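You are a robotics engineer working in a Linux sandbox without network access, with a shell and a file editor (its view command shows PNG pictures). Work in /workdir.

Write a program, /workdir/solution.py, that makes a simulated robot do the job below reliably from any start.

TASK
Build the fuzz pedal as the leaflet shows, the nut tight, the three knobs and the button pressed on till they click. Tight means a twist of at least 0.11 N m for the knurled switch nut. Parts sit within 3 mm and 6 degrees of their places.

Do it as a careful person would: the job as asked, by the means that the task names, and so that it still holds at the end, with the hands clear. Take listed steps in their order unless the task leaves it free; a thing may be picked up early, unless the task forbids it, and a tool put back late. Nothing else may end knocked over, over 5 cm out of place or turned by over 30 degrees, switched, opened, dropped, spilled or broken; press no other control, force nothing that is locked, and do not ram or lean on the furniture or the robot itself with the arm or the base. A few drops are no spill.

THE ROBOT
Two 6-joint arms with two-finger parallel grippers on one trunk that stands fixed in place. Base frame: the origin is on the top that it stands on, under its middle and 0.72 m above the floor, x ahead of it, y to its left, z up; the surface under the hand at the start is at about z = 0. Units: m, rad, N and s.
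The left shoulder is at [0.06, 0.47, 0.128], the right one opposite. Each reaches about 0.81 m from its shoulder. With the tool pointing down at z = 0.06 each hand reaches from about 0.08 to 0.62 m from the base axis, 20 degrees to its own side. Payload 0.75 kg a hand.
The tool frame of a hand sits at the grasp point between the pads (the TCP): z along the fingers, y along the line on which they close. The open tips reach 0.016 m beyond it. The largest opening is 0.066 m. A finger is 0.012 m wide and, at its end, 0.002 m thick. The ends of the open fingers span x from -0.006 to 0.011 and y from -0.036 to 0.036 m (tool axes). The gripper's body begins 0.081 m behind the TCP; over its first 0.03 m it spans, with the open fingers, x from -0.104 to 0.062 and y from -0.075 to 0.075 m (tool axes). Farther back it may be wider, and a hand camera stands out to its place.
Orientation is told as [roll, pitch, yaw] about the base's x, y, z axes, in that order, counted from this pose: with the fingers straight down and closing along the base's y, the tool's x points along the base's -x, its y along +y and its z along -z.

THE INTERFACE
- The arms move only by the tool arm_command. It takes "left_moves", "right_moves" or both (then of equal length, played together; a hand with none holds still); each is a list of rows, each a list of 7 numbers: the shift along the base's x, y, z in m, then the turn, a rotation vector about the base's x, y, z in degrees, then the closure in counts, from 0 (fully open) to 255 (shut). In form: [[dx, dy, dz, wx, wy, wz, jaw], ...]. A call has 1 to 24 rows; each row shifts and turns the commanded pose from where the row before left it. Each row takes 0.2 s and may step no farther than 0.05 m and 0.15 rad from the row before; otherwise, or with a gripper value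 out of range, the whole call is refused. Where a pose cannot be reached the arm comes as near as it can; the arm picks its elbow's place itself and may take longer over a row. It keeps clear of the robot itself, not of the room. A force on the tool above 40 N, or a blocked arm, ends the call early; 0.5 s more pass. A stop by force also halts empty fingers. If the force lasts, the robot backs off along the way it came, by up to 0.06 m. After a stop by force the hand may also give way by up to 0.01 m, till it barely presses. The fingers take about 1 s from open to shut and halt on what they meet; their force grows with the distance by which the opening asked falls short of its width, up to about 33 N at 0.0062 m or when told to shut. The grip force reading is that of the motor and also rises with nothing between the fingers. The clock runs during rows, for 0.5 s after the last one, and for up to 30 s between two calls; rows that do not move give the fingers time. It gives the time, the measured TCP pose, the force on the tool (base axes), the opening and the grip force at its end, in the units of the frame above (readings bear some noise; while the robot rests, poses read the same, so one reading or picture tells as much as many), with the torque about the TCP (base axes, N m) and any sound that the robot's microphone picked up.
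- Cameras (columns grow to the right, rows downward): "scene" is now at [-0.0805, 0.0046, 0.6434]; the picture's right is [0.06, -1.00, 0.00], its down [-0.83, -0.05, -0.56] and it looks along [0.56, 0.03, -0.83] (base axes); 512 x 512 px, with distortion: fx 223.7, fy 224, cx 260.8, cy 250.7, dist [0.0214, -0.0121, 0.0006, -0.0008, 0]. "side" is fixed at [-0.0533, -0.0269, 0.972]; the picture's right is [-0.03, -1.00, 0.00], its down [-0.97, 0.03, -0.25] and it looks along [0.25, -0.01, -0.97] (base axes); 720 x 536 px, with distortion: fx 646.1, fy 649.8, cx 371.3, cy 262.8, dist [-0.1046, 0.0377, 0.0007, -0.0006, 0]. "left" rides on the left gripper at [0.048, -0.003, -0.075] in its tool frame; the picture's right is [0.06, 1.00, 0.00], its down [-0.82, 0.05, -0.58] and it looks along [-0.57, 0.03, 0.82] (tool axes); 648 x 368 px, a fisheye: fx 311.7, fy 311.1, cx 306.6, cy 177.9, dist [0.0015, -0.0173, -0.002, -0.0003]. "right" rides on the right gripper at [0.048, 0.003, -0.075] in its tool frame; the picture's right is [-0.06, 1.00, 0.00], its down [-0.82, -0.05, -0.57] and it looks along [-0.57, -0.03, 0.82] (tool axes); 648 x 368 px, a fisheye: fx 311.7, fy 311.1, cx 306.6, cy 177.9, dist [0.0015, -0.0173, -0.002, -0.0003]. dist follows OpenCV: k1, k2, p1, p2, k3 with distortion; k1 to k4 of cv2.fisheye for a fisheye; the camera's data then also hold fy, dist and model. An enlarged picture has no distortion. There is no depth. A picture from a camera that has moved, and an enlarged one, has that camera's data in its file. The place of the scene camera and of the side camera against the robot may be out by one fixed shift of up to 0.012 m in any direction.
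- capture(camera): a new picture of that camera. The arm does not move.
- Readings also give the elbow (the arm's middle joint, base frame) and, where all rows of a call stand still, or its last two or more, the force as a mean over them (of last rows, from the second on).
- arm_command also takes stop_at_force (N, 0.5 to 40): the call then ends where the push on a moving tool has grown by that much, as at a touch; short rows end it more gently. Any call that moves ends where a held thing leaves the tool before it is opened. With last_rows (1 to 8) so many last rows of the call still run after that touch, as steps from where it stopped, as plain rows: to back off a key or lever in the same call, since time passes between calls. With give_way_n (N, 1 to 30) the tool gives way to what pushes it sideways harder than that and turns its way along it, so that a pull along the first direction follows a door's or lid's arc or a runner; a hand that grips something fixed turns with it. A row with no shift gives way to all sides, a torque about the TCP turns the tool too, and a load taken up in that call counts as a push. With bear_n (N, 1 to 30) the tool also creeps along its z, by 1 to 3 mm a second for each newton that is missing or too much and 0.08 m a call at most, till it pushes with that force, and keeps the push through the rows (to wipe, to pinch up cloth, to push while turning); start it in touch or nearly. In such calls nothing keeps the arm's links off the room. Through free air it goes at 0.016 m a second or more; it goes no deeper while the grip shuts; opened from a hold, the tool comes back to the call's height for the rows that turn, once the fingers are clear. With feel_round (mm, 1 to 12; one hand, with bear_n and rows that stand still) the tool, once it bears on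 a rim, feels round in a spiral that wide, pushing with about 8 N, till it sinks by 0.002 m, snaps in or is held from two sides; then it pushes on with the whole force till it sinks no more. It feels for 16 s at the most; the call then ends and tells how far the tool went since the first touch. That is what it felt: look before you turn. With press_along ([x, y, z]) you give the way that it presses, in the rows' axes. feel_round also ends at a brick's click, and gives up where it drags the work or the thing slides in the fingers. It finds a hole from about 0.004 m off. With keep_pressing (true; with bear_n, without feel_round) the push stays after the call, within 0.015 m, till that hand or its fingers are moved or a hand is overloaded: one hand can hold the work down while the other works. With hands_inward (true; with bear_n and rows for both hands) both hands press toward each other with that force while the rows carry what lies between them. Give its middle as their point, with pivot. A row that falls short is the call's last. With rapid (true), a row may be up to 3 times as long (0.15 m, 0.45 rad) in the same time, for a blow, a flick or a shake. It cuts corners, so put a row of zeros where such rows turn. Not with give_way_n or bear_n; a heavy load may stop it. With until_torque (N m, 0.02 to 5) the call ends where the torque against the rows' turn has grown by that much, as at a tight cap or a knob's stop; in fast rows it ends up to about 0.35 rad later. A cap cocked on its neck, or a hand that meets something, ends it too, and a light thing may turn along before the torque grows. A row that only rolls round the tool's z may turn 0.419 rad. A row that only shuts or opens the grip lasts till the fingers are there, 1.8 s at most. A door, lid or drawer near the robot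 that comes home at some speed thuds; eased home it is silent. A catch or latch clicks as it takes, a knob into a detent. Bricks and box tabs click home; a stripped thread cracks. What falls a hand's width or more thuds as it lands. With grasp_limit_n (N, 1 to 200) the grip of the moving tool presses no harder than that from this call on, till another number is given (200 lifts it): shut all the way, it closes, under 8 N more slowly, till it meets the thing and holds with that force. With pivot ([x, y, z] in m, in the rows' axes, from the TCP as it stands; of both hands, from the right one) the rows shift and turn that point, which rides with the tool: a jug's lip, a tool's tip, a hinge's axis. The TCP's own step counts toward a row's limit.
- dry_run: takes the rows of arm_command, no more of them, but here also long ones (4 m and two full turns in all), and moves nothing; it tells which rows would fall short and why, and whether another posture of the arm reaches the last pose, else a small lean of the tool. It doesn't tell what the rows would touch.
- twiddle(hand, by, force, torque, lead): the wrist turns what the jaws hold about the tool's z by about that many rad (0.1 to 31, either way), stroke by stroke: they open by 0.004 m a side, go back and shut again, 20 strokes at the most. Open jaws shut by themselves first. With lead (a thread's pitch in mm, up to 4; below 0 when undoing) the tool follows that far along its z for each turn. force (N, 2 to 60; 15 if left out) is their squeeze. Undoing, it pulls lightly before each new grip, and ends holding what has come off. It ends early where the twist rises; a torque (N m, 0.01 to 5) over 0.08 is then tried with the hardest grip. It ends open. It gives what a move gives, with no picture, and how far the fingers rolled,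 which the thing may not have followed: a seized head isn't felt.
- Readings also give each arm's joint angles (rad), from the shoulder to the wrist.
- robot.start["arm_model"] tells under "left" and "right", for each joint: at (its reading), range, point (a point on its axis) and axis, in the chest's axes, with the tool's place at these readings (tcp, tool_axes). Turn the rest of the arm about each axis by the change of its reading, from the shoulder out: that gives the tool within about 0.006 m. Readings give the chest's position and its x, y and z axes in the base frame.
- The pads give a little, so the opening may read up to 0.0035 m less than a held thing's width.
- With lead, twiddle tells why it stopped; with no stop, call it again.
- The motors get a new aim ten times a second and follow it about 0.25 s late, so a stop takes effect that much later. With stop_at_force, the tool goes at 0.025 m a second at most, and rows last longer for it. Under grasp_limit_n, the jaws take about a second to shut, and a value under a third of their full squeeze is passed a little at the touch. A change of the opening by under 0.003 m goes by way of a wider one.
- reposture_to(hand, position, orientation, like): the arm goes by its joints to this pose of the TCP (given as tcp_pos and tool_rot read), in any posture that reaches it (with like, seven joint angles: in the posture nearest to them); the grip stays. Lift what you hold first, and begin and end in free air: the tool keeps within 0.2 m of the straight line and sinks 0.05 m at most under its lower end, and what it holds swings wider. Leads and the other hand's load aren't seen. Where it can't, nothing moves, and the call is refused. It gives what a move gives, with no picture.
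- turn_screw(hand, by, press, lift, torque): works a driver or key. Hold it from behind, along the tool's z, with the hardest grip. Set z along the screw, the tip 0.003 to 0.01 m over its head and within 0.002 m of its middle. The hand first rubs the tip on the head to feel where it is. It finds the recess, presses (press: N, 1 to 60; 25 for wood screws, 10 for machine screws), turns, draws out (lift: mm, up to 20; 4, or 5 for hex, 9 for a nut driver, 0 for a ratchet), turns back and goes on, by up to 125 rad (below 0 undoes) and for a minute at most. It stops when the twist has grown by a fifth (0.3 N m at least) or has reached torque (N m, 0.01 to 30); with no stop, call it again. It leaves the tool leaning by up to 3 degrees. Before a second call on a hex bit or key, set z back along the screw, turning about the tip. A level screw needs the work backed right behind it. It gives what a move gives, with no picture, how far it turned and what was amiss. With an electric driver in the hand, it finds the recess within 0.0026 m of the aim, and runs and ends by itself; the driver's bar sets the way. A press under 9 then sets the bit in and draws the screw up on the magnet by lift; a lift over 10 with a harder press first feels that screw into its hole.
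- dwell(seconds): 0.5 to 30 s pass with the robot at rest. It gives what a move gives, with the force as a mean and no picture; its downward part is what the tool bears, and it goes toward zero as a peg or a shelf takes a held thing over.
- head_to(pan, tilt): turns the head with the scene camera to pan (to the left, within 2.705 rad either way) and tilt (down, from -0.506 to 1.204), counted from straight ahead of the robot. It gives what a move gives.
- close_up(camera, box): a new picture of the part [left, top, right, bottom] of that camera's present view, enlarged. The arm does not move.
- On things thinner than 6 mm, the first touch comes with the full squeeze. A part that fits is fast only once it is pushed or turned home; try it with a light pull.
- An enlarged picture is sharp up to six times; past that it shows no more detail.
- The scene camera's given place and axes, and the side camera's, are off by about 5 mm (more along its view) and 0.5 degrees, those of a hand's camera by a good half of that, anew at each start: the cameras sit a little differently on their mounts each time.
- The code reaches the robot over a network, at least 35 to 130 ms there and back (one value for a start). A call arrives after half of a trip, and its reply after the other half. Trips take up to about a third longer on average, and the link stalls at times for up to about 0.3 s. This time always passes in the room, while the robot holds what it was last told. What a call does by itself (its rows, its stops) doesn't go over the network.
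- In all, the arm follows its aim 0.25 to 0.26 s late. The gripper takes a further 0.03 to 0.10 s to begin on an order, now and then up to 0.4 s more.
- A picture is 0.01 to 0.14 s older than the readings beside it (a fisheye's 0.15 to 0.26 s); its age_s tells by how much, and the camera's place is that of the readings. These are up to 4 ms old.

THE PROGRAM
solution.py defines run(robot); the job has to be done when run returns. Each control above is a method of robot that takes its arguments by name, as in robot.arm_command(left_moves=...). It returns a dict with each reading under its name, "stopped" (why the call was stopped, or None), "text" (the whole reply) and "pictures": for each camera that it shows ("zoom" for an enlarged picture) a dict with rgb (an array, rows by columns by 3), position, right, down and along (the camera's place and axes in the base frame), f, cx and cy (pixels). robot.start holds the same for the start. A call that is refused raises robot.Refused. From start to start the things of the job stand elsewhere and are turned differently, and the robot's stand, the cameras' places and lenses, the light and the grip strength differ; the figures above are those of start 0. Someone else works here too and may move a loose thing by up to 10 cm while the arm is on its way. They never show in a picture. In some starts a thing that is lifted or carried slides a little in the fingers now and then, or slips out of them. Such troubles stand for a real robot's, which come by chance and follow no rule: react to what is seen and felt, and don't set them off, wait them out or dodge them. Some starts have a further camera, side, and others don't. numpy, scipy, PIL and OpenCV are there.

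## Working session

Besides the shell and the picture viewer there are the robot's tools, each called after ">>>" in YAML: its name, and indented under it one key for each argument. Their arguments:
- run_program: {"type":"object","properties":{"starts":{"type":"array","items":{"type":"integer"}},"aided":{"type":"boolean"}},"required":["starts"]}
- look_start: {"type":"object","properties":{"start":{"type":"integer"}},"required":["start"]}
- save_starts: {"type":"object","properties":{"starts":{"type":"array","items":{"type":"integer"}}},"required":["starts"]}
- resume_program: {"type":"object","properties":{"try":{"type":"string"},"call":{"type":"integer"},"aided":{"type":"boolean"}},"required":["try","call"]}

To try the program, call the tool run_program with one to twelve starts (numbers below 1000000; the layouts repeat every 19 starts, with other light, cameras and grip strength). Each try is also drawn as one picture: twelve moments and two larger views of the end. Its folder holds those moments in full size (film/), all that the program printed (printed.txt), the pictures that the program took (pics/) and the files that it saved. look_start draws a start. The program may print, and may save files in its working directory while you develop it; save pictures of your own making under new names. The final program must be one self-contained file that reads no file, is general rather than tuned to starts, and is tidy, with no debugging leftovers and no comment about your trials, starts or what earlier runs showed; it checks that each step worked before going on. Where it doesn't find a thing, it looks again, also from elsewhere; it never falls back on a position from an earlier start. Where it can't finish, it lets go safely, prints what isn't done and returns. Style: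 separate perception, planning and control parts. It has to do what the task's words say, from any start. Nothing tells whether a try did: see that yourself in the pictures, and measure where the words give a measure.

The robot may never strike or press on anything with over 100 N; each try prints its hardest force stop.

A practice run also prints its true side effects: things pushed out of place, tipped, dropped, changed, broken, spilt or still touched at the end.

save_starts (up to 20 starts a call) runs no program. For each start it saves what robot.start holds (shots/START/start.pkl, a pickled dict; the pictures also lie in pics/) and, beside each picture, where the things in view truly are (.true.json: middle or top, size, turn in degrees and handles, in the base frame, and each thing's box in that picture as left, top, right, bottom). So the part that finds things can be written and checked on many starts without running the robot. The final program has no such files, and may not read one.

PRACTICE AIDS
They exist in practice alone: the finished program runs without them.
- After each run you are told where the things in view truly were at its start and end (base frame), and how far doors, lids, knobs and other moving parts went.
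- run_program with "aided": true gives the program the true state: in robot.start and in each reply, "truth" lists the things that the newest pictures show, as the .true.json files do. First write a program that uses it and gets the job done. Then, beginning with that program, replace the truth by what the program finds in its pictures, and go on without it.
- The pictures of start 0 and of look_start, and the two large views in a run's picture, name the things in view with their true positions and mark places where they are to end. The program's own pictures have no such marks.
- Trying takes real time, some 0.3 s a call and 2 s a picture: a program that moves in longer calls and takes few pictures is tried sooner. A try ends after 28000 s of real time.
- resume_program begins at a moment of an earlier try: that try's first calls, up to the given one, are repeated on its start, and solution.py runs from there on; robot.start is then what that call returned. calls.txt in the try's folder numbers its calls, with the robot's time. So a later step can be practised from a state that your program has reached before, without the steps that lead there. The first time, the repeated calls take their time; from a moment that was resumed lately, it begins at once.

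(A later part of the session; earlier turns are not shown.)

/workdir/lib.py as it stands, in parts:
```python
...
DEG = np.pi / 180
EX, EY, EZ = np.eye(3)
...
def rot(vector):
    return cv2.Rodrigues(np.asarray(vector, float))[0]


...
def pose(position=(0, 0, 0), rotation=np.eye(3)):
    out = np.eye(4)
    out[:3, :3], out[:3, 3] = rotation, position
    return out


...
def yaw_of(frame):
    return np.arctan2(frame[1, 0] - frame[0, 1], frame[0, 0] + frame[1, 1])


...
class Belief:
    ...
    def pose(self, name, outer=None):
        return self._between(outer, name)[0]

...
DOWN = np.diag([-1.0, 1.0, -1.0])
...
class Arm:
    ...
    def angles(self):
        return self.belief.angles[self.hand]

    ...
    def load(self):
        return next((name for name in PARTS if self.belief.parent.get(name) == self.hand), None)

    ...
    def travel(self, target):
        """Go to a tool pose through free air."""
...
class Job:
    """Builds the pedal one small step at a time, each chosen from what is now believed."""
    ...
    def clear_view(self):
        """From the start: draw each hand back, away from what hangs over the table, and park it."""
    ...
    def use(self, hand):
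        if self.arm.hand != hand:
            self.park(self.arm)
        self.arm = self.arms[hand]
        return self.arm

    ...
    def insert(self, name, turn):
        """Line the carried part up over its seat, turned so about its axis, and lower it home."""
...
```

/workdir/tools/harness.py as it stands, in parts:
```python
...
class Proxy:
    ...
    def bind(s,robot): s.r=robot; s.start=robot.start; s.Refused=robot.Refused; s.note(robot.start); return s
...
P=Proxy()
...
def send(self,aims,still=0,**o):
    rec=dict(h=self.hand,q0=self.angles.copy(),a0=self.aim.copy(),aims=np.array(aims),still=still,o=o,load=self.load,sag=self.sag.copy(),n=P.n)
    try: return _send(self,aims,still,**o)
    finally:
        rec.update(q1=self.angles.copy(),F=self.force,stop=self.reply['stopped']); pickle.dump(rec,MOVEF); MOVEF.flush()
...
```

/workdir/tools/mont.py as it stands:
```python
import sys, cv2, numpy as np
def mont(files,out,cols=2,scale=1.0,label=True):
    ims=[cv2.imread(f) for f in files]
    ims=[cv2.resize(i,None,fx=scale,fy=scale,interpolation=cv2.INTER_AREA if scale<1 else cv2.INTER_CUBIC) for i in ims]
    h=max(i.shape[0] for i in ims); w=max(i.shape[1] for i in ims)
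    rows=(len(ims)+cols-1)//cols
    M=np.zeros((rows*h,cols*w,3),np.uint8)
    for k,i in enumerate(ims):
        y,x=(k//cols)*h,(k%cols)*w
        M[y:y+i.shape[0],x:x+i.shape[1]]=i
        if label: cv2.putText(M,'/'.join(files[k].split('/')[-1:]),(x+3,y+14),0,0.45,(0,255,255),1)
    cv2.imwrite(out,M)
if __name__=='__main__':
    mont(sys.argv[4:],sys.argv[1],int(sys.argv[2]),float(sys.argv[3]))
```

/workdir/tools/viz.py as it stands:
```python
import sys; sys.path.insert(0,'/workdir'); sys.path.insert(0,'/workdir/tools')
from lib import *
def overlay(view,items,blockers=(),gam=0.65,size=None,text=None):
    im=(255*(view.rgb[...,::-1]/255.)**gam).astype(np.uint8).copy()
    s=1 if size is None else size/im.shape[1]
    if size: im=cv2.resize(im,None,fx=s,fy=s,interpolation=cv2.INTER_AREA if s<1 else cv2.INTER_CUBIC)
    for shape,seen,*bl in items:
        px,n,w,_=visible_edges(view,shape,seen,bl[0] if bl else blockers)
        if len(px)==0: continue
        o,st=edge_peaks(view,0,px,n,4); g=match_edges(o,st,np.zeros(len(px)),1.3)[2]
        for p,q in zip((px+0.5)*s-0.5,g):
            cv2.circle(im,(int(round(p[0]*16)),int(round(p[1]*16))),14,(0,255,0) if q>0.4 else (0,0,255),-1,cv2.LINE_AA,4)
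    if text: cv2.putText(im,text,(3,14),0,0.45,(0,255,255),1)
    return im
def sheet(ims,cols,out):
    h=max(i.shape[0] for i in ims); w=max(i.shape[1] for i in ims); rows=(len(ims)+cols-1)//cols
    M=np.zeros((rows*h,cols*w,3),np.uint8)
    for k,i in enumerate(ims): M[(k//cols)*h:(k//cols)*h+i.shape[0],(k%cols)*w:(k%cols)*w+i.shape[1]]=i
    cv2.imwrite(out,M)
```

```bash
cd /workdir && cat > tools/lg.sh <<'E'
#!/bin/bash
# lg.sh run [from to] : events only, or full log between calls
d=$(ls -d /workdir/runs/$1* | head -1)
if [ -z "$2" ]; then grep -E "== seat|PRINT|!!|any way|<< (take_nut|tighten)|lower to|grasp |>> (set_down|press_home|search)|pointer" $d/log.txt | cut -c1-170 | head -${N:-70}
else awk -v a=$2 -v b=$3 '{n=substr($1,2,length($1)-2)+0; if(n>=a&&n<=b)print}' $d/log.txt | sed -E 's/ +/ /g; s/\[ /[/g; s/ \]/]/g' | cut -c1-${W:-170}; fi
E
chmod +x tools/lg.sh; grep -m1 survey runs/022*/log.txt; N=60 tools/lg.sh 022
```

```text
[17]    survey base [0 3 0] battery [ 1  6 -1] board [-2  3  0] shell [ 4  7 -8] washer [-1  3  0] nut [-2  4  0] red [-1  4  0] cream [-1  3  0] blue [-1  3  0] button [ 1  3 -6] 5.0s
[24]    grasp battery ('left', 'cost 2.6 open 62 z in part', array([ 0.,  0., -1.]), 'cam side', array([-0.7, -0.6])) 0.2s
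[28]    grasp battery ('left', 'cost 1.3 open 62 z in part', array([ 0.,  0., -1.]), 'cam side', array([0.7, 0.7])) 0.1s
[32]    any way battery 0.22 tilt 168 1.3s
[32] !! trouble Trouble('the battery is not where it was seen')
[32] PRINT the battery is not where it was seen; trying again
[43]    grasp battery ('left', 'cost 1.6 open 62 z in part', array([ 0.,  0., -1.]), 'cam side', array([0.8, 0.6])) 0.2s
[45]    grasp battery ('left', 'cost 1.6 open 62 z in part', array([ 0.,  0., -1.]), 'cam side', array([-0.8, -0.7])) 0.1s
[76]    lower to [-0.4 -0.3 -1.2 -0.2  0.3  0.1]
[81] == seat battery clicked False [-0.2 -0.4 -1.3 -0.  -0.5 -0.2] true [ 0.  -1.   1.5  0.   0.   0. ] tilt 0 True
[81]    grasp board ('left', 'cost 0.3 open 62 z in part', array([ 0.,  0., -1.]), 'cam side', array([0.7, 0.7])) 0.0s
[83]    grasp board ('left', 'cost 0.2 open 62 z in part', array([ 0.,  0., -1.]), 'cam side', array([0.7, 0.7])) 0.0s
[107]    lower to [-1.9 -0.2  0.5 -0.3  0.3 -0.1]
[112] == seat board clicked False [-0.5  0.2 -0.  -0.1 -0.3 -0.5] true [-0.5  0.   1.   0.   0.  -1. ] tilt 0 True
[112]    grasp shell ('left', 'cost 0.3 open 66 z in part', array([ 0.,  0., -1.]), 'cam side', array([-0.7,  0.7])) 0.0s
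[114]    grasp shell ('left', 'cost 0.3 open 66 z in part', array([ 0.,  0., -1.]), 'cam side', array([-0.7,  0.7])) 0.0s
[127] !! trouble Trouble('the pedal is not where it was seen')
[127] PRINT the pedal is not where it was seen; trying again
[157]    lower to [-3.2 -0.6  4.5 -0.3  0.9  0.2]
[167]    lower to [-0.8 -0.   4.6 -0.1  0.   0.3]
[174]    lower to [-0.5  0.2  4.4  0.1  0.2  0.2]
[183]    lower to [-2.3 -0.7  4.6  0.   0.4  0.3]
[191]    lower to [-2.  -0.8  4.8 -0.3  0.6  0.1]
[200]    lower to [-2.7 -0.4  4.1  0.3  0.8  0.4]
[202] !! trouble Trouble('the shell does not go on')
[202] PRINT the shell does not go on; trying again
[216] !! trouble Trouble('the pedal is not where it was seen')
[216] PRINT the pedal is not where it was seen; trying again
[246]    lower to [-0.5 -0.   0.3  0.1  0.1  0.5]
[251] == seat shell clicked False [-0.1 -0.2 -0.9  0.2 -0.   0.1] true [-1.  -1.   0.5  0.   0.   0. ] tilt 0 True
[251]    grasp washer ('right', 'cost 1.2 open 35 z in part', array([ 0.15, -0.09, -0.98]), 'cam side', array([-0.9,  0.5])) 2.6s
[255]    grasp washer ('right', 'cost 1.2 open 35 z in part', array([ 0.17,  0.  , -0.98]), 'cam side', array([-1., -0.])) 1.7s
[282]    lower to [ 2.1  0.3 20.2 -0.1 -0.2  0. ]
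[293]    lower to [ 1.9  0.3 15.9 -0.1 -0.9  0.1]
[300] !! trouble Trouble('the washer has shifted in the fingers')
[300] PRINT the washer has shifted in the fingers; trying again
[311] >> set_down washer
[319] !! trouble Trouble('the right hand was stopped: stopped in row 2 (right hand): the force on the tool passed its limit at 48 N (the readings are from after the stop)
[319] PRINT the right hand was stopped: stopped in row 2 (right hand): the force on the tool passed its limit at 48 N (the readings are from after the stop); the commande
[331] >> set_down washer
[339] !! trouble Trouble('the right hand was stopped: stopped in row 2 (right hand): the force on the tool passed its limit at 60 N (the readings are from after the stop)
[339] PRINT the right hand was stopped: stopped in row 2 (right hand): the force on the tool passed its limit at 60 N (the readings are from after the stop); the commande
[351] >> set_down washer
[360]    lower to [14.4  0.1 -6.8 -0.3  0.3 -0.1]
[363]    any way washer 0.90 tilt 180 0.4s
[363]    grasp washer None 1.5s
[363] !! trouble Trouble('there is no way to take the washer')
[363] PRINT there is no way to take the washer; trying again
[374]    grasp washer None 1.4s
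[374] !! trouble Trouble('there is no way to take the washer')
[374] PRINT there is no way to take the washer; trying again
[384]    grasp washer None 1.4s
[384] !! trouble Trouble('there is no way to take the washer')
[384] PRINT there is no way to take the washer; trying again
[394]    grasp washer None 1.4s
[394] !! trouble Trouble('there is no way to take the washer')
[394] PRINT there is no way to take the washer; trying again
[404]    grasp washer None 1.4s
[404] !! trouble Trouble('there is no way to take the washer')
[404] PRINT there is no way to take the washer; trying again
[414]    grasp washer None 1.4s
```

```bash
cd /workdir && tools/lg.sh 022 18 32; tools/lg.sh 022 124 167; python3 tools/mont.py v/a.jpg 4 0.7 runs/022*/ov/{017map,028,031,032w,127,146,155,158}.jpg 2>&1 | tail -1; ls runs/022*/ov | sed -n 1,90p | tr '\n' ' '
```

```text
[18] t=27 l 15 [-93. -386.7 -77.] p [177.8 58.4 118.7] F [-3.7, 12.3, -1.9] Tz 0.05 w 65.9 0.0 
[19] fit left 0.99 141 chi 3 f511 innov [-1.4 1.5 5.1 -0.1 0.3 0.3] sd [3.5 3.5 3.5 0.4 0.4 0.4] 0.1s
[19] >> recognise base
[20] fit base 0.82 338 chi 0 f412 innov [-2.2 -1.6 1.8 -0.8 0. 0.6] sd [18.6 18.1 11.2 2.5 3. 4.8] 0.4s
[20] fit base 0.47 187 chi 1452 f412 innov [-1.9 -21.4 2.1 -0.7 2.7 -179.6] sd [18.6 18.1 11.2 2.5 3. 4.8] 0.3s
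[20] << recognise True
[21] t=32 l 15 [94.4 385.3 86.] p [273. 442.3 207.9] F [-6.0, 0.4, -6.4] Tz 0.03 w 65.9 0.1 
[22] t=36 r 18 [-93.9 496.1 -77.2] p [176. 51.4 119.5] F [-4.7, -22.6, -5.5] Tz 0.0 w 66.0 0.1 
[23] fit right 0.99 136 chi 2 f511 innov [2.9 -2. 1. -0.1 0.1 -0.4] sd [3.5 3.5 3.5 0.4 0.4 0.4] 0.1s
[24] fit base 0.80 333 chi 4 f445 innov [-5.6 4.6 3.6 2.9 0.1 1.5] sd [15.2 16.2 12.4 2.4 2.8 3.4] 0.4s
[24] == step battery t=36
[24] >> pick battery
[24] grasp battery ('left', 'cost 2.6 open 62 z in part', array([0., 0., -1.]), 'cam side', array([-0.7, -0.6])) 0.2s
[25] t=42 r 17 [92.2 -490.3 93.8] p [264.6 -435.1 214.3] F [0.2, 0.6, -4.8] Tz -0.01 w 66.0 0.0 
[26] t=45 l 14 [-208.6 -313.6 -112.4] p [66.2 129.5 94.7] F [1.8, 10.2, -0.9] Tz -0.03 w 61.8 0.0 
[27] fit left 0.99 143 chi 1 f511 innov [0.1 -0. -0.3 0. 0.1 0.] sd [0. 0.1 0.1 0.2 0.2 0.1] 0.0s
[27] >> recognise battery
[28] fit battery 0.85 142 chi 5 f1024 innov [-0.2 -4.4 0.9 -17.3 3.1 1.7] sd [5.7 5.9 4.8 8. 8. 4.3] 0.2s
[28] fit battery 0.66 112 chi 1658 f1024 innov [-0.1 -4.1 0.9 -4.4 -22.7 -176.9] sd [5.7 5.9 4.8 8. 8. 4.3] 0.2s
[28] << recognise True
[28] grasp battery ('left', 'cost 1.3 open 62 z in part', array([0., 0., -1.]), 'cam side', array([0.7, 0.7])) 0.1s
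[29] t=50 l 15 [104.1 56.2 -14.1] p [169.8 185.2 82.8] F [-1.5, 3.8, 2.7] Tz -0.01 w 61.8 0.1 
[30] t=54 l 16 [-83.4 -50.2 -30.9] p [88.2 137.2 50.3] F [-1.0, 8.6, 1.6] Tz -0.03 w 61.8 0.0 
[31] fit battery 0.12 20 chi 63 f1069 innov [5. -16.5 3.3 -2.9 -0.6 0.2] sd [2.4 2.2 1.3 0.7 0.8 0.5] 0.1s
[31] >> recognise battery
[32] fit battery 0.00 1 chi 19 f1064 innov [1.8 8.9 -0. 1.5 -0.5 -0.2] sd [2.4 2.2 1.3 0.7 0.8 0.5] 0.1s
[32] fit battery 0.01 1 chi 30829 f1064 innov [-4.1 7.4 -1.2 -0.9 2.2 -179.9] sd [2.4 2.2 1.3 0.7 0.8 0.5] 0.1s
[32] any way battery 0.22 tilt 168 1.3s
[32] << recognise False
[32] !! trouble Trouble('the battery is not where it was seen')
[32] PRINT the battery is not where it was seen; trying again
[32] >> recover
[124] fit shell 0.84 143 chi 0 f573 innov [-0.1 0.2 0.8 0.2 -0.1 0.7] sd [1.3 1.4 1.2 3.4 3.4 3.4] 0.2s
[124] >> insert shell
[125] t=182 l 13 [-211.9 -258.8 18.3] p [182.7 118.9 100.7] F [-3.4, 8.9, -2.6] Tz 0.01 w 57.1 32.2 
[126] fit base 0.48 31 chi 9 f974 innov [-1.2 -5.6 -0.4 0.4 -0.3 0.2] sd [2.1 2.1 1.1 0.3 0.3 1.1] 0.1s
[127] fit base 0.61 37 chi 101 f858 innov [-7.5 -10.3 -11.2 0.1 -3.5 0.3] sd [6.4 6.4 1.1 0.3 0.3 6.1] 0.3s
[127] !! trouble Trouble('the pedal is not where it was seen')
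[127] PRINT the pedal is not where it was seen; trying again
[127] >> recover
[128] t=185 l 8 [-0.1 0.9 59.6] p [183.2 117.9 151.2] F [1.5, -1.7, -8.3] Tz -0.01 w 57.1 33.2 
[129] t=188 l 13 [90.2 321.3 43.9] p [270. 434.9 204.3] F [-5.7, 0.9, -7.8] Tz -0.01 w 57.1 32.8 
[137] survey base [7 1 0] battery [5 -1 -4] board [7 1 1] shell [3 1 2] washer [2 1 0] nut [1 1 0] red [2 1 0] cream [3 1 0] blue [3 1 0] button [5 1 -6] 3.1s
[137] == step shell t=188
[137] >> deliver shell
[138] fit shell 0.87 148 chi 17 f592 innov [-0.1 0. -2.6 -0.2 0.3 -0.6] sd [0.5 0.5 0.6 1.5 1.5 1.5] 0.1s
[138] >> insert shell
[139] t=196 l 13 [-87.1 -322.4 -103.4] p [185.8 119.5 100.2] F [-2.9, 9.4, -1.1] Tz -0.08 w 57.1 32.6 
[140] fit base 0.56 20 chi 8 f880 innov [5.9 1.7 9.5 0. 1.7 -0.6] sd [4.4 5.2 4.1 1.1 1.1 4.3] 0.2s
[141] fit shell 0.88 151 chi 1 f602 innov [0.1 -0.2 -0.6 0.1 -0.1 0.] sd [0.5 0.5 0.6 1.5 1.5 1.5] 0.1s
[142] t=199 l 6 [-4.6 -59.8 9.9] p [182.1 57.3 110.1] F [-3.8, 11.4, -2.9] Tz -0.05 w 57.1 33.1 
[143] t=201 l 6 [2.6 1.9 -33.9] p [182.4 55.8 80.6] F [-0.5, -1.8, 3.7] Tz -0.05 w 57.1 32.6 
[144] fit base 0.00 0 chi 0 f697 innov [0. 0. 0. 0. 0. 0.] sd [2.1 1.9 1.5 0.6 1. 1.1] 0.0s
[145] fit base 0.00 0 chi 0 f622 innov [0. 0. 0. 0. 0. 0.] sd [6.4 6.3 1.5 0.6 1. 6.1] 0.0s
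[146] fit shell 0.86 147 chi 0 f604 innov [-0. -0.1 -0.1 -0. 0. -0.] sd [0.5 0.5 0.6 1.5 1.5 1.5] 0.1s
[147] t=202 l 2 [-0.1 -0. -2.9] p [182.3 56.6 77.4] F [0.3, -1.1, 3.8] Tz -0.08 w 57.1 32.7 
[148] t=203 l 2 [2.1 2.7 -0.9] p [184.2 59.4 73.7] F [-2.8, 7.2, -1.0] Tz -0.02 w 57.1 32.5 
[149] t=204 l 2 [-0.2 -3.4 4.4] p [184.9 58.4 76.2] F [-3.0, 10.4, -2.2] Tz 0.08 w 57.1 33.0 
[149] lower from [-0.7 1.5 29.7 0.3 -0.3 0.2]
[150] t=205 l 2 [-0.6 1.4 -6.4] p [185. 56.5 74.] F [0.9, -2.6, 4.2] Tz 0.01 w 57.1 32.9 
[151] t=206 l 4 [1.2 0.6 -6.4] p [185.2 57.1 66.9] F [1.0, -1.8, 4.1] Tz -0.1 w 57.1 32.7 
[152] t=207 l 2 [0.1 -0.3 -1.8] p [185.3 57.5 64.9] F [0.7, -0.4, 4.3] Tz -0.08 w 57.1 32.8 
[153] t=208 l 2 [-0.1 0.3 -6.2] p [184.8 55.6 61.9] F [0.9, -2.8, 4.9] Tz -0.1 w 57.1 32.9 
[154] t=210 l 4 [0. 0. -4.] p [184.2 56.6 55.2] F [-1.6, 1.8, 2.7] Tz -0.01 w 57.1 33.0 
[155] t=210 l 2 [0.2 2.8 -4.1] p [184. 57.1 54.3] F [0.3, -4.8, 6.9] Tz 0.0 w 57.1 32.3 
[156] t=212 l 4 [1.1 -2.3 -4.1] p [185.4 56. 51.2] F [-3.9, 6.6, 8.0] Tz 0.08 w 57.1 32.6 
[157] t=213 l 4 [-2.1 1.5 -3.9] p [185.4 56. 51.1] F [-1.4, 2.4, 14.0] Tz 0.01 w 57.1 32.7 
[157] lower to [-3.2 -0.6 4.5 -0.3 0.9 0.2]
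[158] fit shell 0.86 111 chi 17 f604 innov [-0.1 -1.6 0.3 -4.5 0.2 -0.1] sd [0.5 0.5 0.6 1.5 1.5 1.5] 0.1s
[159] t=215 l 4 [2. -3.6 12.5] p [185.1 57.3 53.2] F [-4.7, 9.8, 0.6] Tz -0.01 w 57.1 32.6 
[160] fit base 0.92 10 chi 22 f1190 innov [-1.1 2.4 -7.2 0.1 -0.9 -3.1] sd [6.4 6.4 1.5 0.6 1. 6.2] 0.1s
[161] fit base 0.36 6 chi 31 f947 innov [-4.3 35.1 5.5 -0.2 1.6 -0.6] sd [8.8 8.8 1.5 0.6 1. 8.6] 0.1s
[162] fit shell 0.91 108 chi 1 f593 innov [-0.1 -0.4 -0.1 -0.1 0.1 -0.] sd [0.5 0.5 0.6 1.5 1.5 1.5] 0.2s
[163] t=216 l 2 [-0.3 -0.1 -0.3] p [185. 57.2 53.3] F [-4.3, 8.2, 0.6] Tz -0.1 w 57.1 32.4 
[164] t=217 l 2 [0.1 1.2 0.1] p [185. 57.1 53.3] F [-1.4, 4.8, 1.6] Tz -0.07 w 57.1 33.1 
[165] t=218 l 2 [0.1 1.3 0.1] p [184.7 57.8 53.8] F [-2.9, 4.3, -0.6] Tz 0.0 w 57.1 32.9 
[165] lower from [-0.8 1. 7.7 0.2 -0.1 0.3]
[166] t=219 l 2 [0.6 2. -6.7] p [185.2 58.1 52.9] F [-0.9, -0.3, 7.9] Tz 0.01 w 57.1 32.6 
[167] t=221 l 4 [-0. -0. -4.] p [185.4 57.7 50.7] F [-0.7, -1.5, 12.1] Tz -0.08 w 57.1 33.5 
[167] lower to [-0.8 -0. 4.6 -0.1 0. 0.3]

017map.jpg 019.jpg 020.jpg 023.jpg 024.jpg 027.jpg 028.jpg 031.jpg 032.jpg 032w.jpg 043map.jpg 045.jpg 048.jpg 052.jpg 059.jpg 062.jpg 063.jpg 065.jpg 066.jpg 077.jpg 080.jpg 081.jpg 083.jpg 085.jpg 089.jpg 093.jpg 096.jpg 097.jpg 099.jpg 100.jpg 108.jpg 111.jpg 112.jpg 114.jpg 116.jpg 119.jpg 124.jpg 126.jpg 127.jpg 137map.jpg 138.jpg 140.jpg 141.jpg 144.jpg 145.jpg 146.jpg 158.jpg 160.jpg 161.jpg 162.jpg 168.jpg 170.jpg 171.jpg 172.jpg 175.jpg 177.jpg 178.jpg 179.jpg 184.jpg 186.jpg 187.jpg 188.jpg 192.jpg 194.jpg 195.jpg 196.jpg 201.jpg 212map.jpg 213.jpg 215.jpg 216.jpg 226map.jpg 227.jpg 229.jpg 230.jpg 233.jpg 234.jpg 235.jpg 247.jpg 250.jpg 251.jpg 254.jpg 255.jpg 257.jpg 264.jpg 269.jpg 271.jpg 272.jpg 273.jpg 275.jpg 
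```

```bash
cd /workdir && python3 tools/mont.py v/a.jpg 4 0.7 runs/022*/ov/{028,031,126,140,146,158,160,229}.jpg
```

```text
(no output)
```

View /workdir/v/a.jpg

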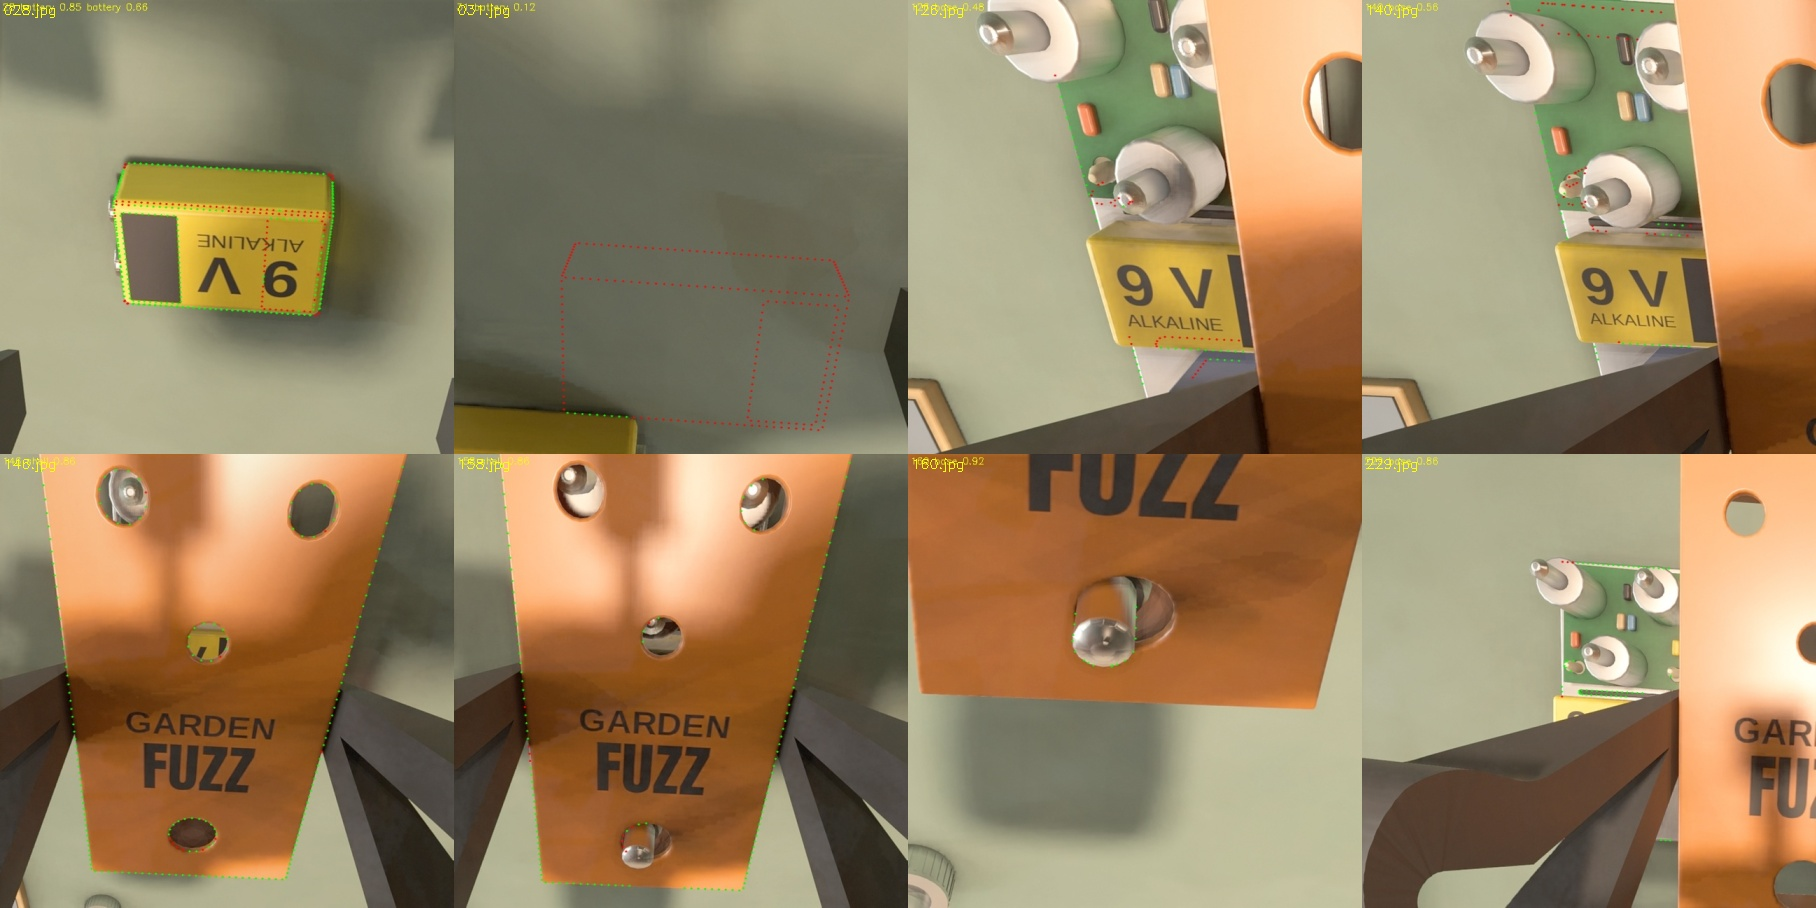

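```bash
cd /workdir && tools/lg.sh 022 229 246 | grep -v "fit shell"; tools/lg.sh 022 268 300; grep "\[43\]" runs/022*/log.txt | head -1; python3 - <<'E'
import pickle,sys; sys.path.insert(0,'/workdir/tools'); import os; os.chdir('/tmp')
from harness import *
for n in (24,43):
    j=pickle.load(open(f'/workdir/runs/022_start7/cp_{n}.pkl','rb'))[0]; print(j.belief.pose('battery')[:3,3]*1000,yaw_of(j.belief.pose('battery'))/DEG)
E
```

```text
[229] fit base 0.86 49 chi 18 f603 innov [-0.2 0.6 -2.2 -4.8 -0.3 0.7] sd [4.3 5.1 4.1 1.1 1.2 4.2] 0.2s
[231] t=275 l 6 [-1.9 -68.3 4.3] p [186.2 56.1 95.1] F [-5.8, 11.3, -2.4] Tz 0.13 w 57.1 32.4 
[232] t=277 l 6 [0.8 1.1 -33.] p [186.7 54.1 65.2] F [0.3, -0.9, 4.4] Tz -0.13 w 57.1 32.4 
[233] fit base 0.00 0 chi 0 f643 innov [0. 0. 0. 0. 0. 0.] sd [2. 2. 1.5 0.4 0.6 1.1] 0.0s
[234] fit base 0.00 0 chi 0 f577 innov [0. 0. 0. 0. 0. 0.] sd [6.3 6.3 1.5 0.4 0.6 6.1] 0.0s
[236] t=279 l 2 [0.3 -0.8 0.6] p [186.2 54.2 64.9] F [2.3, -2.7, 3.0] Tz -0.15 w 57.1 32.7 
[237] t=280 l 2 [2. 1.8 -0.7] p [188.5 55.8 64.] F [2.6, -4.7, 2.9] Tz -0.17 w 57.1 33.0 
[237] lower from [0.1 -0.6 29.6 0.1 -0.1 -0.2]
[238] t=281 l 2 [-0.5 0.5 -7.8] p [188.3 55.5 58.5] F [1.3, -0.7, 4.3] Tz -0.2 w 57.1 32.1 
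[239] t=282 l 2 [0.3 -0.4 -1.5] p [188. 55.6 55.6] F [-0.1, -1.2, 3.0] Tz -0.15 w 57.1 33.0 
[240] t=283 l 2 [0.6 1.2 -7.] p [188.7 56.2 50.] F [0.6, -1.4, 4.4] Tz -0.05 w 57.1 32.3 
[241] t=284 l 2 [-3.1 -2.4 -0.9] p [187. 56.1 46.5] F [-4.2, 8.0, 0.0] Tz 0.04 w 57.1 32.4 
[242] t=285 l 2 [3.2 2.4 -7.] p [187.8 56.6 41.6] F [0.4, 0.7, 3.6] Tz -0.1 w 57.1 32.9 
[243] t=286 l 2 [-0.6 -2. -1.1] p [187.1 57. 39.1] F [-4.8, 8.0, 1.7] Tz 0.02 w 57.1 33.0 
[244] t=287 l 2 [-0.2 1.5 -6.6] p [187.6 56.7 35.4] F [-0.3, 2.4, 5.3] Tz -0.14 w 57.1 32.8 
[245] t=288 l 2 [1.5 -2.4 -2.2] p [188.1 55.8 35.1] F [0.2, 4.4, 13.2] Tz -0.26 w 57.1 32.2 
[246] t=289 l 4 [-3.3 2.2 -6.1] p [188.2 55.5 34.8] F [-2.4, 8.7, 17.0] Tz -0.01 w 57.1 33.0 
[246] lower to [-0.5 -0. 0.3 0.1 0.1 0.5]
[268] t=321 r 6 [0.8 3.4 50.4] p [259.1 -77.6 66.7] F [1.0, 1.0, -7.3] Tz 0.04 w 19.6 32.7 
[268] == step washer t=321
[268] >> deliver washer
[269] fit washer 0.78 97 chi 0 f1739 innov [-0.6 -0. -0.1 -0.1 0.2 0.] sd [1.3 1.3 1.3 3.4 3.4 7.4] 0.3s
[269] >> insert washer
[270] t=325 r 15 [-42.3 130.2 15.7] p [220.1 54.1 91.5] F [-5.9, -18.2, -2.3] Tz -0.03 w 19.6 32.3 
[271] fit shell 0.78 176 chi 3 f492 innov [-0.2 1.1 1.1 -0.3 0.9 0.3] sd [2.6 2.5 1.8 0.6 0.7 1.3] 0.3s
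[272] fit switch 0.64 27 chi 4 f1610 innov [-1.1 0.5 0.9 0.5 0.4 -0.3] sd [3.5 0.5 0.8 0.4 0.4 5.1] 0.1s
[273] fit washer 0.80 99 chi 0 f1737 innov [-0. -0. -0.1 0. -0.1 -0.] sd [0.6 0.5 0.6 1.5 1.5 7.6] 0.2s
[274] t=328 r 4 [-1.1 0.3 -2.5] p [218.8 56.9 87.7] F [4.0, 9.2, 3.1] Tz -0.02 w 19.6 33.0 
[275] fit shell 0.77 165 chi 1 f494 innov [0.2 0.2 0.3 0. -0.3 0.1] sd [1.7 1.6 0.9 0.3 0.3 1.2] 0.2s
[276] fit switch 0.69 29 chi 1 f1590 innov [-0.2 -0.1 0.6 -0. -0. -0.] sd [3.5 0.4 0.6 0.2 0.3 5.1] 0.0s
[277] fit washer 0.83 103 chi 0 f1733 innov [-0. 0. 0. 0.1 -0. 0.] sd [0.5 0.5 0.6 1.5 1.5 7.7] 0.2s
[278] t=330 r 4 [3.2 -0.8 -1.4] p [219.9 56.2 82.7] F [3.6, 12.8, 1.9] Tz -0.01 w 19.6 32.8 
[279] t=331 r 2 [-3.6 -2.9 -16.4] p [219.4 53.2 78.3] F [0.5, 1.3, 3.5] Tz 0.0 w 19.6 33.2 
[279] lower from [-0.4 -0.7 26.7 0.1 0.2 0.3]
[280] t=332 r 2 [-0.1 1.6 -5.1] p [217.7 55. 72.1] F [0.2, 2.9, 4.6] Tz 0.0 w 19.6 33.1 
[281] t=333 r 2 [2.4 0.8 10.3] p [218.5 55.5 71.6] F [1.7, 6.1, 0.6] Tz -0.01 w 19.6 33.5 
[282] t=334 r 2 [1.3 -0.2 -2.1] p [219.1 55.7 71.6] F [1.6, 6.1, 1.9] Tz 0.02 w 19.6 32.7 
[282] lower to [2.1 0.3 20.2 -0.1 -0.2 0.]
[283] fit washer 0.85 94 chi 0 f1733 innov [-0.1 0. 0.1 -0.1 0.3 0.] sd [0.5 0.5 0.6 1.5 1.5 7.9] 0.2s
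[284] t=335 r 2 [-1.8 -1.5 7.5] p [217.6 53.5 71.4] F [2.4, 7.1, -2.7] Tz -0.03 w 19.6 33.3 
[285] fit shell 0.73 95 chi 1 f477 innov [0.5 -0.1 0.1 0.2 0.2 0.3] sd [1.8 1.6 1.1 0.3 0.3 1.2] 0.2s
[286] fit switch 0.00 0 chi 0 f1652 innov [0. 0. 0. 0. 0. 0.] sd [3.5 0.4 0.6 0.2 0.3 5.1] 0.0s
[287] fit washer 0.79 98 chi 0 f1733 innov [0. -0. -0. -0.1 -0. 0.] sd [0.5 0.5 0.6 1.5 1.5 8.] 0.1s
[288] t=336 r 2 [0.7 2.2 -0.7] p [217.5 53.7 71.9] F [-1.0, -3.8, -3.1] Tz 0.0 w 19.6 33.4 
[289] t=337 r 2 [2.7 1.2 5.6] p [218.6 55. 75.] F [-1.6, -4.5, -5.5] Tz -0.04 w 19.6 32.7 
[290] t=338 r 2 [0.7 -0.5 -0.2] p [219.4 54.5 75.1] F [-2.4, -4.5, -4.9] Tz -0.02 w 19.6 33.1 
[290] lower from [0.1 -0.3 23.8 -0.2 0.4 -0.1]
[291] t=339 r 2 [-0.8 -0.5 -6.2] p [220.5 56.3 73.8] F [5.0, 15.3, 4.7] Tz 0.03 w 19.6 32.6 
[292] t=341 r 4 [-2.3 -0.8 -18.2] p [220. 56.7 70.1] F [2.7, 7.3, 9.5] Tz 0.05 w 19.6 33.3 
[293] t=342 r 4 [2. -0.6 -3.8] p [219.4 56.1 67.1] F [1.7, 5.9, 15.1] Tz 0.05 w 19.6 33.3 
[293] lower to [1.9 0.3 15.9 -0.1 -0.9 0.1]
[294] fit washer 0.12 13 chi 15 f1733 innov [0.2 -2.1 0.1 -1.7 1.3 0.] sd [0.5 0.5 0.6 1.5 1.5 8.1] 0.1s
[295] fit washer 0.21 19 chi 22 f1336 innov [0.4 3.4 4.7 -8.3 34. -0.1] sd [3. 3. 3.1 8.1 8.1 11.4] 0.2s
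[296] t=344 r 2 [0.6 2.1 25.1] p [218.9 54.5 69.7] F [-0.5, -2.9, -6.5] Tz -0.01 w 19.6 33.7 
[297] fit shell 0.79 145 chi 3 f477 innov [-0.1 0.2 0.5 -0.1 0.5 -0.3] sd [1.8 1.6 1.1 0.3 0.3 1.2] 0.3s
[298] fit switch 0.68 16 chi 1 f1641 innov [-0.1 0.2 0.4 0.2 -0.2 -0.3] sd [3.5 0.4 0.6 0.2 0.3 5.1] 0.1s
[299] fit washer 0.16 14 chi 24 f1326 innov [-7.4 5.5 -1.6 -7. 30.8 0.3] sd [3.1 3.1 3.1 8.3 8.3 11.5] 0.3s
[300] fit washer 0.20 18 chi 13 f1122 innov [1.5 3.8 3.4 -14.4 35.9 -0.1] sd [4.3 4.3 4.3 11.5 11.5 14.] 0.3s
[300] !! trouble Trouble('the washer has shifted in the fingers')
[300] PRINT the washer has shifted in the fingers; trying again
[300] >> recover
[43]    survey base [4 1 0] battery [ 1  1 -1] board [2 1 0] shell [ 8  5 -8] washer [3 1 0] nut [2 1 0] red [3 1 0] cream [3 0 0] blue [3 0 0] button [ 5  0 -6] 4.1s
[ 95.17 139.8    0.  ] -50.03313828350717
[ 29.72 123.65   0.  ] -51.124051046713014
```

```bash
cd /workdir && cat > tools/mv.py <<'E'
import pickle,sys,glob,numpy as np
np.set_printoptions(linewidth=220,suppress=True,precision=1)
def load(run):
    out=[]; f=open(glob.glob(f'/workdir/runs/{run}*/moves.pkl')[0],'rb')
    while True:
        try: out.append(pickle.load(f))
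        except EOFError: return out
if __name__=='__main__':
    a,b=int(sys.argv[2]),int(sys.argv[3])
    for m in load(sys.argv[1]):
        if a<=m['n']+1<=b and len(m['aims']):
            A=m['aims'][-1]; f=lambda v:' '.join(f'{x:6.1f}' for x in v*1000)
            print(m['n']+1,m['h'][0],len(m['aims']),'dA',f((A-m['a0'])[:5]),'| dq',f((m['q1']-m['q0'])[:5]),'| e',f((A-m['q1'])[:5]),'| q',m['q1'][1:3].round(2))
E
python3 tools/mv.py 022 252 293; echo;  python3 tools/mv.py 022 231 246
```

```text
252 l 17 dA -908.3 -979.8  671.8 -393.5   77.7 | dq -914.9 -992.3  641.9 -372.3   97.4 | e    4.1   -4.5   13.6  -18.2   -8.4 | q [-0.5  2.1]
253 r 13 dA 1055.2  881.5 -615.0 -157.4 -225.1 | dq 1069.9  876.9 -600.1 -181.1 -243.3 | e   -3.3   11.4  -10.8   10.7   -3.7 | q [0.4 1.5]
256 r 7 dA  -25.7  -28.2  187.7  -16.3 -253.4 | dq  -23.3   -5.0  171.6  -11.1 -249.5 | e   -5.8   -8.8    2.1    3.8   -6.1 | q [0.4 1.7]
258 r 3 dA   -6.0   39.7   13.7   -4.2  -26.8 | dq   -2.4   10.0   23.6   -9.9  -31.5 | e   -8.5   23.1   -9.2    9.1   -1.8 | q [0.4 1.7]
259 r 1 dA   -2.7    6.2  -11.8    7.0    9.9 | dq   -8.7    6.7   -1.1   14.9    5.2 | e   -2.6   22.6  -19.9    1.1    3.0 | q [0.4 1.7]
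260 r 1 dA    6.1    0.0  -11.4   -9.5    5.7 | dq    2.5    3.1   -9.8  -11.0    7.9 | e    1.0   19.5  -21.5    2.7    0.9 | q [0.4 1.7]
261 r 1 dA    3.7    0.0   -5.8    7.2    5.3 | dq    8.1   -0.0   -3.3    1.1   -1.7 | e   -3.4   19.6  -24.0    8.8    7.9 | q [0.4 1.7]
262 r 1 dA   -6.0    0.0   -2.4    0.6    4.8 | dq   -1.6    0.1   -1.3    0.2    1.0 | e   -7.8   19.5  -25.2    9.2   11.7 | q [0.4 1.7]
263 r 4 dA   -7.9   23.7   23.5  -10.6  -45.1 | dq  -11.0   24.7    4.2   -5.7  -33.2 | e   -4.7   18.4   -5.9    4.3   -0.2 | q [0.4 1.7]
265 r 1 dA    5.7    1.2    1.9   -0.7   -5.7 | dq    0.5    5.9   -1.8   -0.6    0.6 | e    1.0   15.3   -3.9    3.0   -5.3 | q [0.4 1.7]
266 r 1 dA    3.1    0.0    4.4    0.4    9.5 | dq    2.7   -0.1    3.4   -0.1    2.5 | e    1.4   15.4   -2.8    3.5    1.6 | q [0.4 1.7]
268 r 5 dA    0.0  -79.2  -59.3   12.4  112.1 | dq   -0.4  -55.5  -44.5   14.7  109.8 | e   -1.9   -7.7  -19.0    7.0    2.7 | q [0.3 1.6]
270 r 14 dA  103.3  267.2 -493.9  188.8  105.6 | dq   91.5  256.7 -508.7  212.4  120.2 | e   10.0    4.4   -5.2  -15.7  -12.3 | q [0.6 1.1]
274 r 3 dA   12.2  -10.9   28.9  -29.3  -35.0 | dq   12.0   -3.7   20.2  -24.1  -31.8 | e    9.4   -6.1    9.2  -19.3  -16.5 | q [0.6 1.1]
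278 r 3 dA   -6.2    0.0    4.9    0.7   -6.9 | dq   -2.8   -4.0   24.7    2.3  -22.9 | e    5.6   -5.9   -3.8  -19.4   -2.1 | q [0.6 1.2]
279 r 1 dA    6.0   25.9    6.1   -3.9    5.0 | dq   -0.6    3.7    6.6   -0.7    5.7 | e   12.2   16.3   -4.3  -22.6   -2.8 | q [0.6 1.2]
280 r 1 dA    2.2    4.8    9.7   -3.2  -22.4 | dq    7.0   10.0    3.4   -8.8  -13.6 | e    7.5   11.0    2.0  -16.9  -11.5 | q [0.6 1.2]
281 r 1 dA   -6.0  -22.2    7.1    6.9  -10.8 | dq   -3.9    0.1    2.3    8.5   -6.5 | e    5.4  -11.2    6.9  -18.6  -15.9 | q [0.6 1.2]
282 r 1 dA   -0.0    0.4    6.9   -7.1  -10.8 | dq    0.6   -0.3    0.7   -4.5   -2.8 | e    4.7  -10.5   13.1  -21.1  -23.8 | q [0.6 1.2]
284 r 1 dA   -0.6   -8.6  -11.4    8.6   27.4 | dq   -0.6   -3.9    7.0    6.0   12.0 | e    4.0  -19.3    2.7  -16.0  -10.6 | q [0.6 1.2]
288 r 1 dA   -0.7    5.1   -5.9    2.2   -5.0 | dq   -1.5   -4.8    7.9    5.5   -2.9 | e    4.6  -13.2   -3.5  -18.6  -14.8 | q [0.6 1.2]
289 r 1 dA   -1.6    0.0  -18.5   -7.1   14.1 | dq   -0.7   -0.5   -9.2   -1.6    4.5 | e    3.7  -12.7  -12.8  -24.0   -5.2 | q [0.6 1.2]
290 r 1 dA   -0.9    0.0    0.6   -1.4    0.5 | dq    0.2    0.1   -0.8   -5.5    2.2 | e    2.6  -12.8  -11.3  -20.0   -6.9 | q [0.6 1.2]
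291 r 1 dA   -1.1   -1.5   24.6    6.9  -28.1 | dq   -2.7   -0.1    6.1    5.8  -18.4 | e    4.2  -14.2    7.2  -18.9  -16.6 | q [0.6 1.2]
292 r 3 dA    6.0   29.5    7.0   -7.1  -11.0 | dq    2.8    0.3   12.7   -4.7  -18.6 | e    7.5   15.0    1.5  -21.3   -9.0 | q [0.6 1.2]
293 r 3 dA   -6.0    3.8    6.5    7.0  -10.4 | dq    0.0   -2.7   15.7    2.3  -16.8 | e    1.4   21.5   -7.7  -16.7   -2.6 | q [0.6 1.2]

231 l 6 dA  104.1  146.5 -270.7  -32.0   33.9 | dq  103.4  148.5 -268.5  -23.6   35.0 | e    3.6   10.6  -16.5    2.0    9.1 | q [0.4 1.5]
232 l 5 dA   -6.1   38.7   55.8   13.5  -85.7 | dq    0.9   40.4   39.4    6.0  -78.9 | e   -3.3    8.9   -0.1    9.6    2.3 | q [0.5 1.5]
236 l 1 dA   -0.3    0.0   -2.3    1.1   -0.3 | dq    0.4   -1.0    3.5    3.2   -2.6 | e   -3.9    9.7   -5.3    8.9    4.3 | q [0.5 1.5]
237 l 1 dA   -6.5    0.0    3.5    1.2    0.7 | dq   -6.7    0.8    2.5    0.4    0.4 | e   -3.7    8.9   -4.3    9.7    4.7 | q [0.5 1.5]
238 l 1 dA    0.4   10.6   10.9    1.8  -17.2 | dq    0.5    7.8    6.9    1.8  -14.4 | e   -3.8   11.7   -0.4    9.7    1.9 | q [0.5 1.5]
239 l 1 dA   -0.2   -0.1    4.9    1.0   -9.8 | dq   -0.5    0.6    9.7    3.8  -13.7 | e   -3.5   11.1   -5.2    6.9    5.8 | q [0.5 1.5]
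240 l 1 dA    0.3   11.7    4.8   -5.9   -9.7 | dq   -0.3    5.4   10.0   -2.4  -17.5 | e   -2.8   17.4  -10.4    3.4   13.6 | q [0.5 1.6]
241 l 1 dA    5.6    6.1   -4.6    8.1    0.7 | dq    1.2    9.6   -0.6    5.6    1.2 | e    1.5   13.8  -14.4    5.9   13.1 | q [0.5 1.6]
242 l 1 dA   -6.0    6.2   13.2   -5.8  -19.9 | dq   -0.0    3.4   10.2   -3.1  -18.5 | e   -4.5   16.6  -11.4    3.1   11.7 | q [0.5 1.6]
243 l 1 dA   -0.0    6.2   -4.8    8.2   -1.1 | dq   -0.7    6.9   -0.3    3.9    1.9 | e   -3.8   15.9  -15.9    7.4    8.7 | q [0.5 1.6]
244 l 1 dA    0.1    6.3   13.0   -1.1  -17.9 | dq   -0.4    2.7    8.0    1.2  -16.9 | e   -3.3   19.5  -10.9    5.1    7.7 | q [0.5 1.6]
245 l 1 dA    0.5    6.5   -5.2   -1.1   -9.5 | dq   -0.9    1.1   -0.8    2.5   -3.8 | e   -1.9   24.9  -15.3    1.5    2.0 | q [0.5 1.6]
246 l 3 dA    5.4    6.6   12.4   -1.1   -9.3 | dq    0.1    1.4   -1.3    0.0   -0.1 | e    3.4   30.2   -1.6    0.3   -7.2 | q [0.5 1.6]
```

```bash
cd /workdir && cat > solution.py <<'E'
import sys; sys.path.insert(0,'/workdir/tools')
from harness import *
def run(robot):
    job=Job(P.bind(robot)); job.clear_view(); R=[]
    arm=job.use('right'); arm.travel(pose((.22,.05,.12),rot(45*DEG*EZ)@DOWN))
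    def go(tag,aims,still=0):
        arm.send(aims,still); r=arm.reply
        R.append(dict(tag=tag,aim=arm.aim.copy(),q=arm.angles.copy(),raw=np.array(r['right_joint angles'])[arm.chain.used],F=r['right_force'],T=r['right_torque'],t=r['t'],p=r['right_tcp_pos']))
    for k in range(3): go('rest',[],1)
    for j,st in((0,.002),(1,.005),(2,.004),(4,.003)):
        for s in [1]*8+[-1]*14+[1]*8:
            go(f'j{j}',[arm.aim+s*st*np.eye(6)[j]],1)
        go('rest',[],3)
    pickle.dump(R,open('exp.pkl','wb'))
E
```

```text
(no output)
```

>>> run_program:
  starts: [7]
  aided: true

```text
start 7: the program ran to its end; ended at 140 s after 135 calls; force stops 0; side effects: none; picture: runs/023_start7/film.png
truly, at the start (base frame, m): pedal base middle [0.178, 0.052, 0.029], turned 90.0 degrees; block battery middle [0.088, 0.135, 0.009], turned -50.0 degrees; circuit board middle [0.408, 0.085, 0.017], turned -43.0 degrees; pedal shell middle [0.386, 0.374, 0.022], turned 46.0 degrees; nylon washer middle [0.26, -0.07, 0.017], turned -90.0 degrees; knurled switch nut middle [0.348, 0.004, 0.004], turned -123.0 degrees; footswitch button middle [0.363, -0.078, 0.011], turned 101.0 degrees; blue pedal knob middle [0.202, -0.136, 0.008], turned 125.0 degrees; red pedal knob middle [0.212, 0.119, 0.008], turned -166.0 degrees; cream pedal knob middle [0.297, -0.262, 0.008], turned 99.0 degrees; boom microphone middle [0.48, -0.12, 0.287], turned 90.0 degrees; knob board middle [0.29, -0.125, 0.008], turned -90.0 degrees; case board middle [0.345, 0.278, 0.008], turned -110.0 degrees; pedal leaflet middle [0.604, 0.03, 0.133], turned -90.0 degrees; pickup leaflet middle [0.604, 0.455, 0.133], turned -90.0 degrees
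truly, at the end (base frame, m): pedal base middle [0.178, 0.052, 0.029], turned 90.0 degrees; block battery middle [0.088, 0.135, 0.009], turned -50.0 degrees; circuit board middle [0.408, 0.085, 0.017], turned -43.0 degrees; pedal shell middle [0.386, 0.374, 0.022], turned 46.0 degrees; nylon washer middle [0.26, -0.07, 0.017], turned -90.0 degrees; knurled switch nut middle [0.348, 0.004, 0.004], turned -123.0 degrees; footswitch button middle [0.363, -0.078, 0.011], turned 101.0 degrees; blue pedal knob middle [0.202, -0.136, 0.008], turned 125.0 degrees; red pedal knob middle [0.212, 0.119, 0.008], turned -166.0 degrees; cream pedal knob middle [0.297, -0.262, 0.008], turned 99.0 degrees; knob board middle [0.29, -0.125, 0.008], turned -90.0 degrees; case board middle [0.345, 0.278, 0.008], turned -110.0 degrees; pickup leaflet middle [0.604, 0.455, 0.133], turned -90.0 degrees; boom microphone middle [0.48, -0.12, 0.287], turned 90.0 degrees; pedal leaflet middle [0.604, 0.03, 0.133], turned -90.0 degrees
```

```bash
cd /workdir && python3 - <<'E'
import pickle,numpy as np,cv2
R=pickle.load(open('runs/023_start7/exp.pkl','rb')); q0=R[0]['q']; r0=R[0]['raw']; a0=R[0]['aim']
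im=np.full((900,1500,3),255,np.uint8)
for j in range(6):
    y0=75+150*j; sc=[4,1.6,2,4,2.5,4][j]
    for key,ref,col in(('aim',q0,(0,0,255)),('q',q0,(0,0,0)),('raw',r0,(0,170,0))):
        pts=np.array([(10+11.5*i,y0-sc*1000*(r[key][j]-ref[j]-(a0-q0)[j]*(key=='aim'))) for i,r in enumerate(R)])
        cv2.polylines(im,[np.int32(pts*16)],False,col,1,cv2.LINE_AA,4)
    cv2.putText(im,f'j{j} e0={(a0-q0)[j]*1000:.1f} {sc}px/mrad raw-fine {(r0-q0)[j]*1000:.1f}',(5,y0-55),0,.45,(200,0,0),1)
cv2.imwrite('v/a.png',im); print(q0)
E
```

```text
[ 1.27670135  0.73595168  0.82605013 -0.00172517  1.5870206   0.48829054]
```

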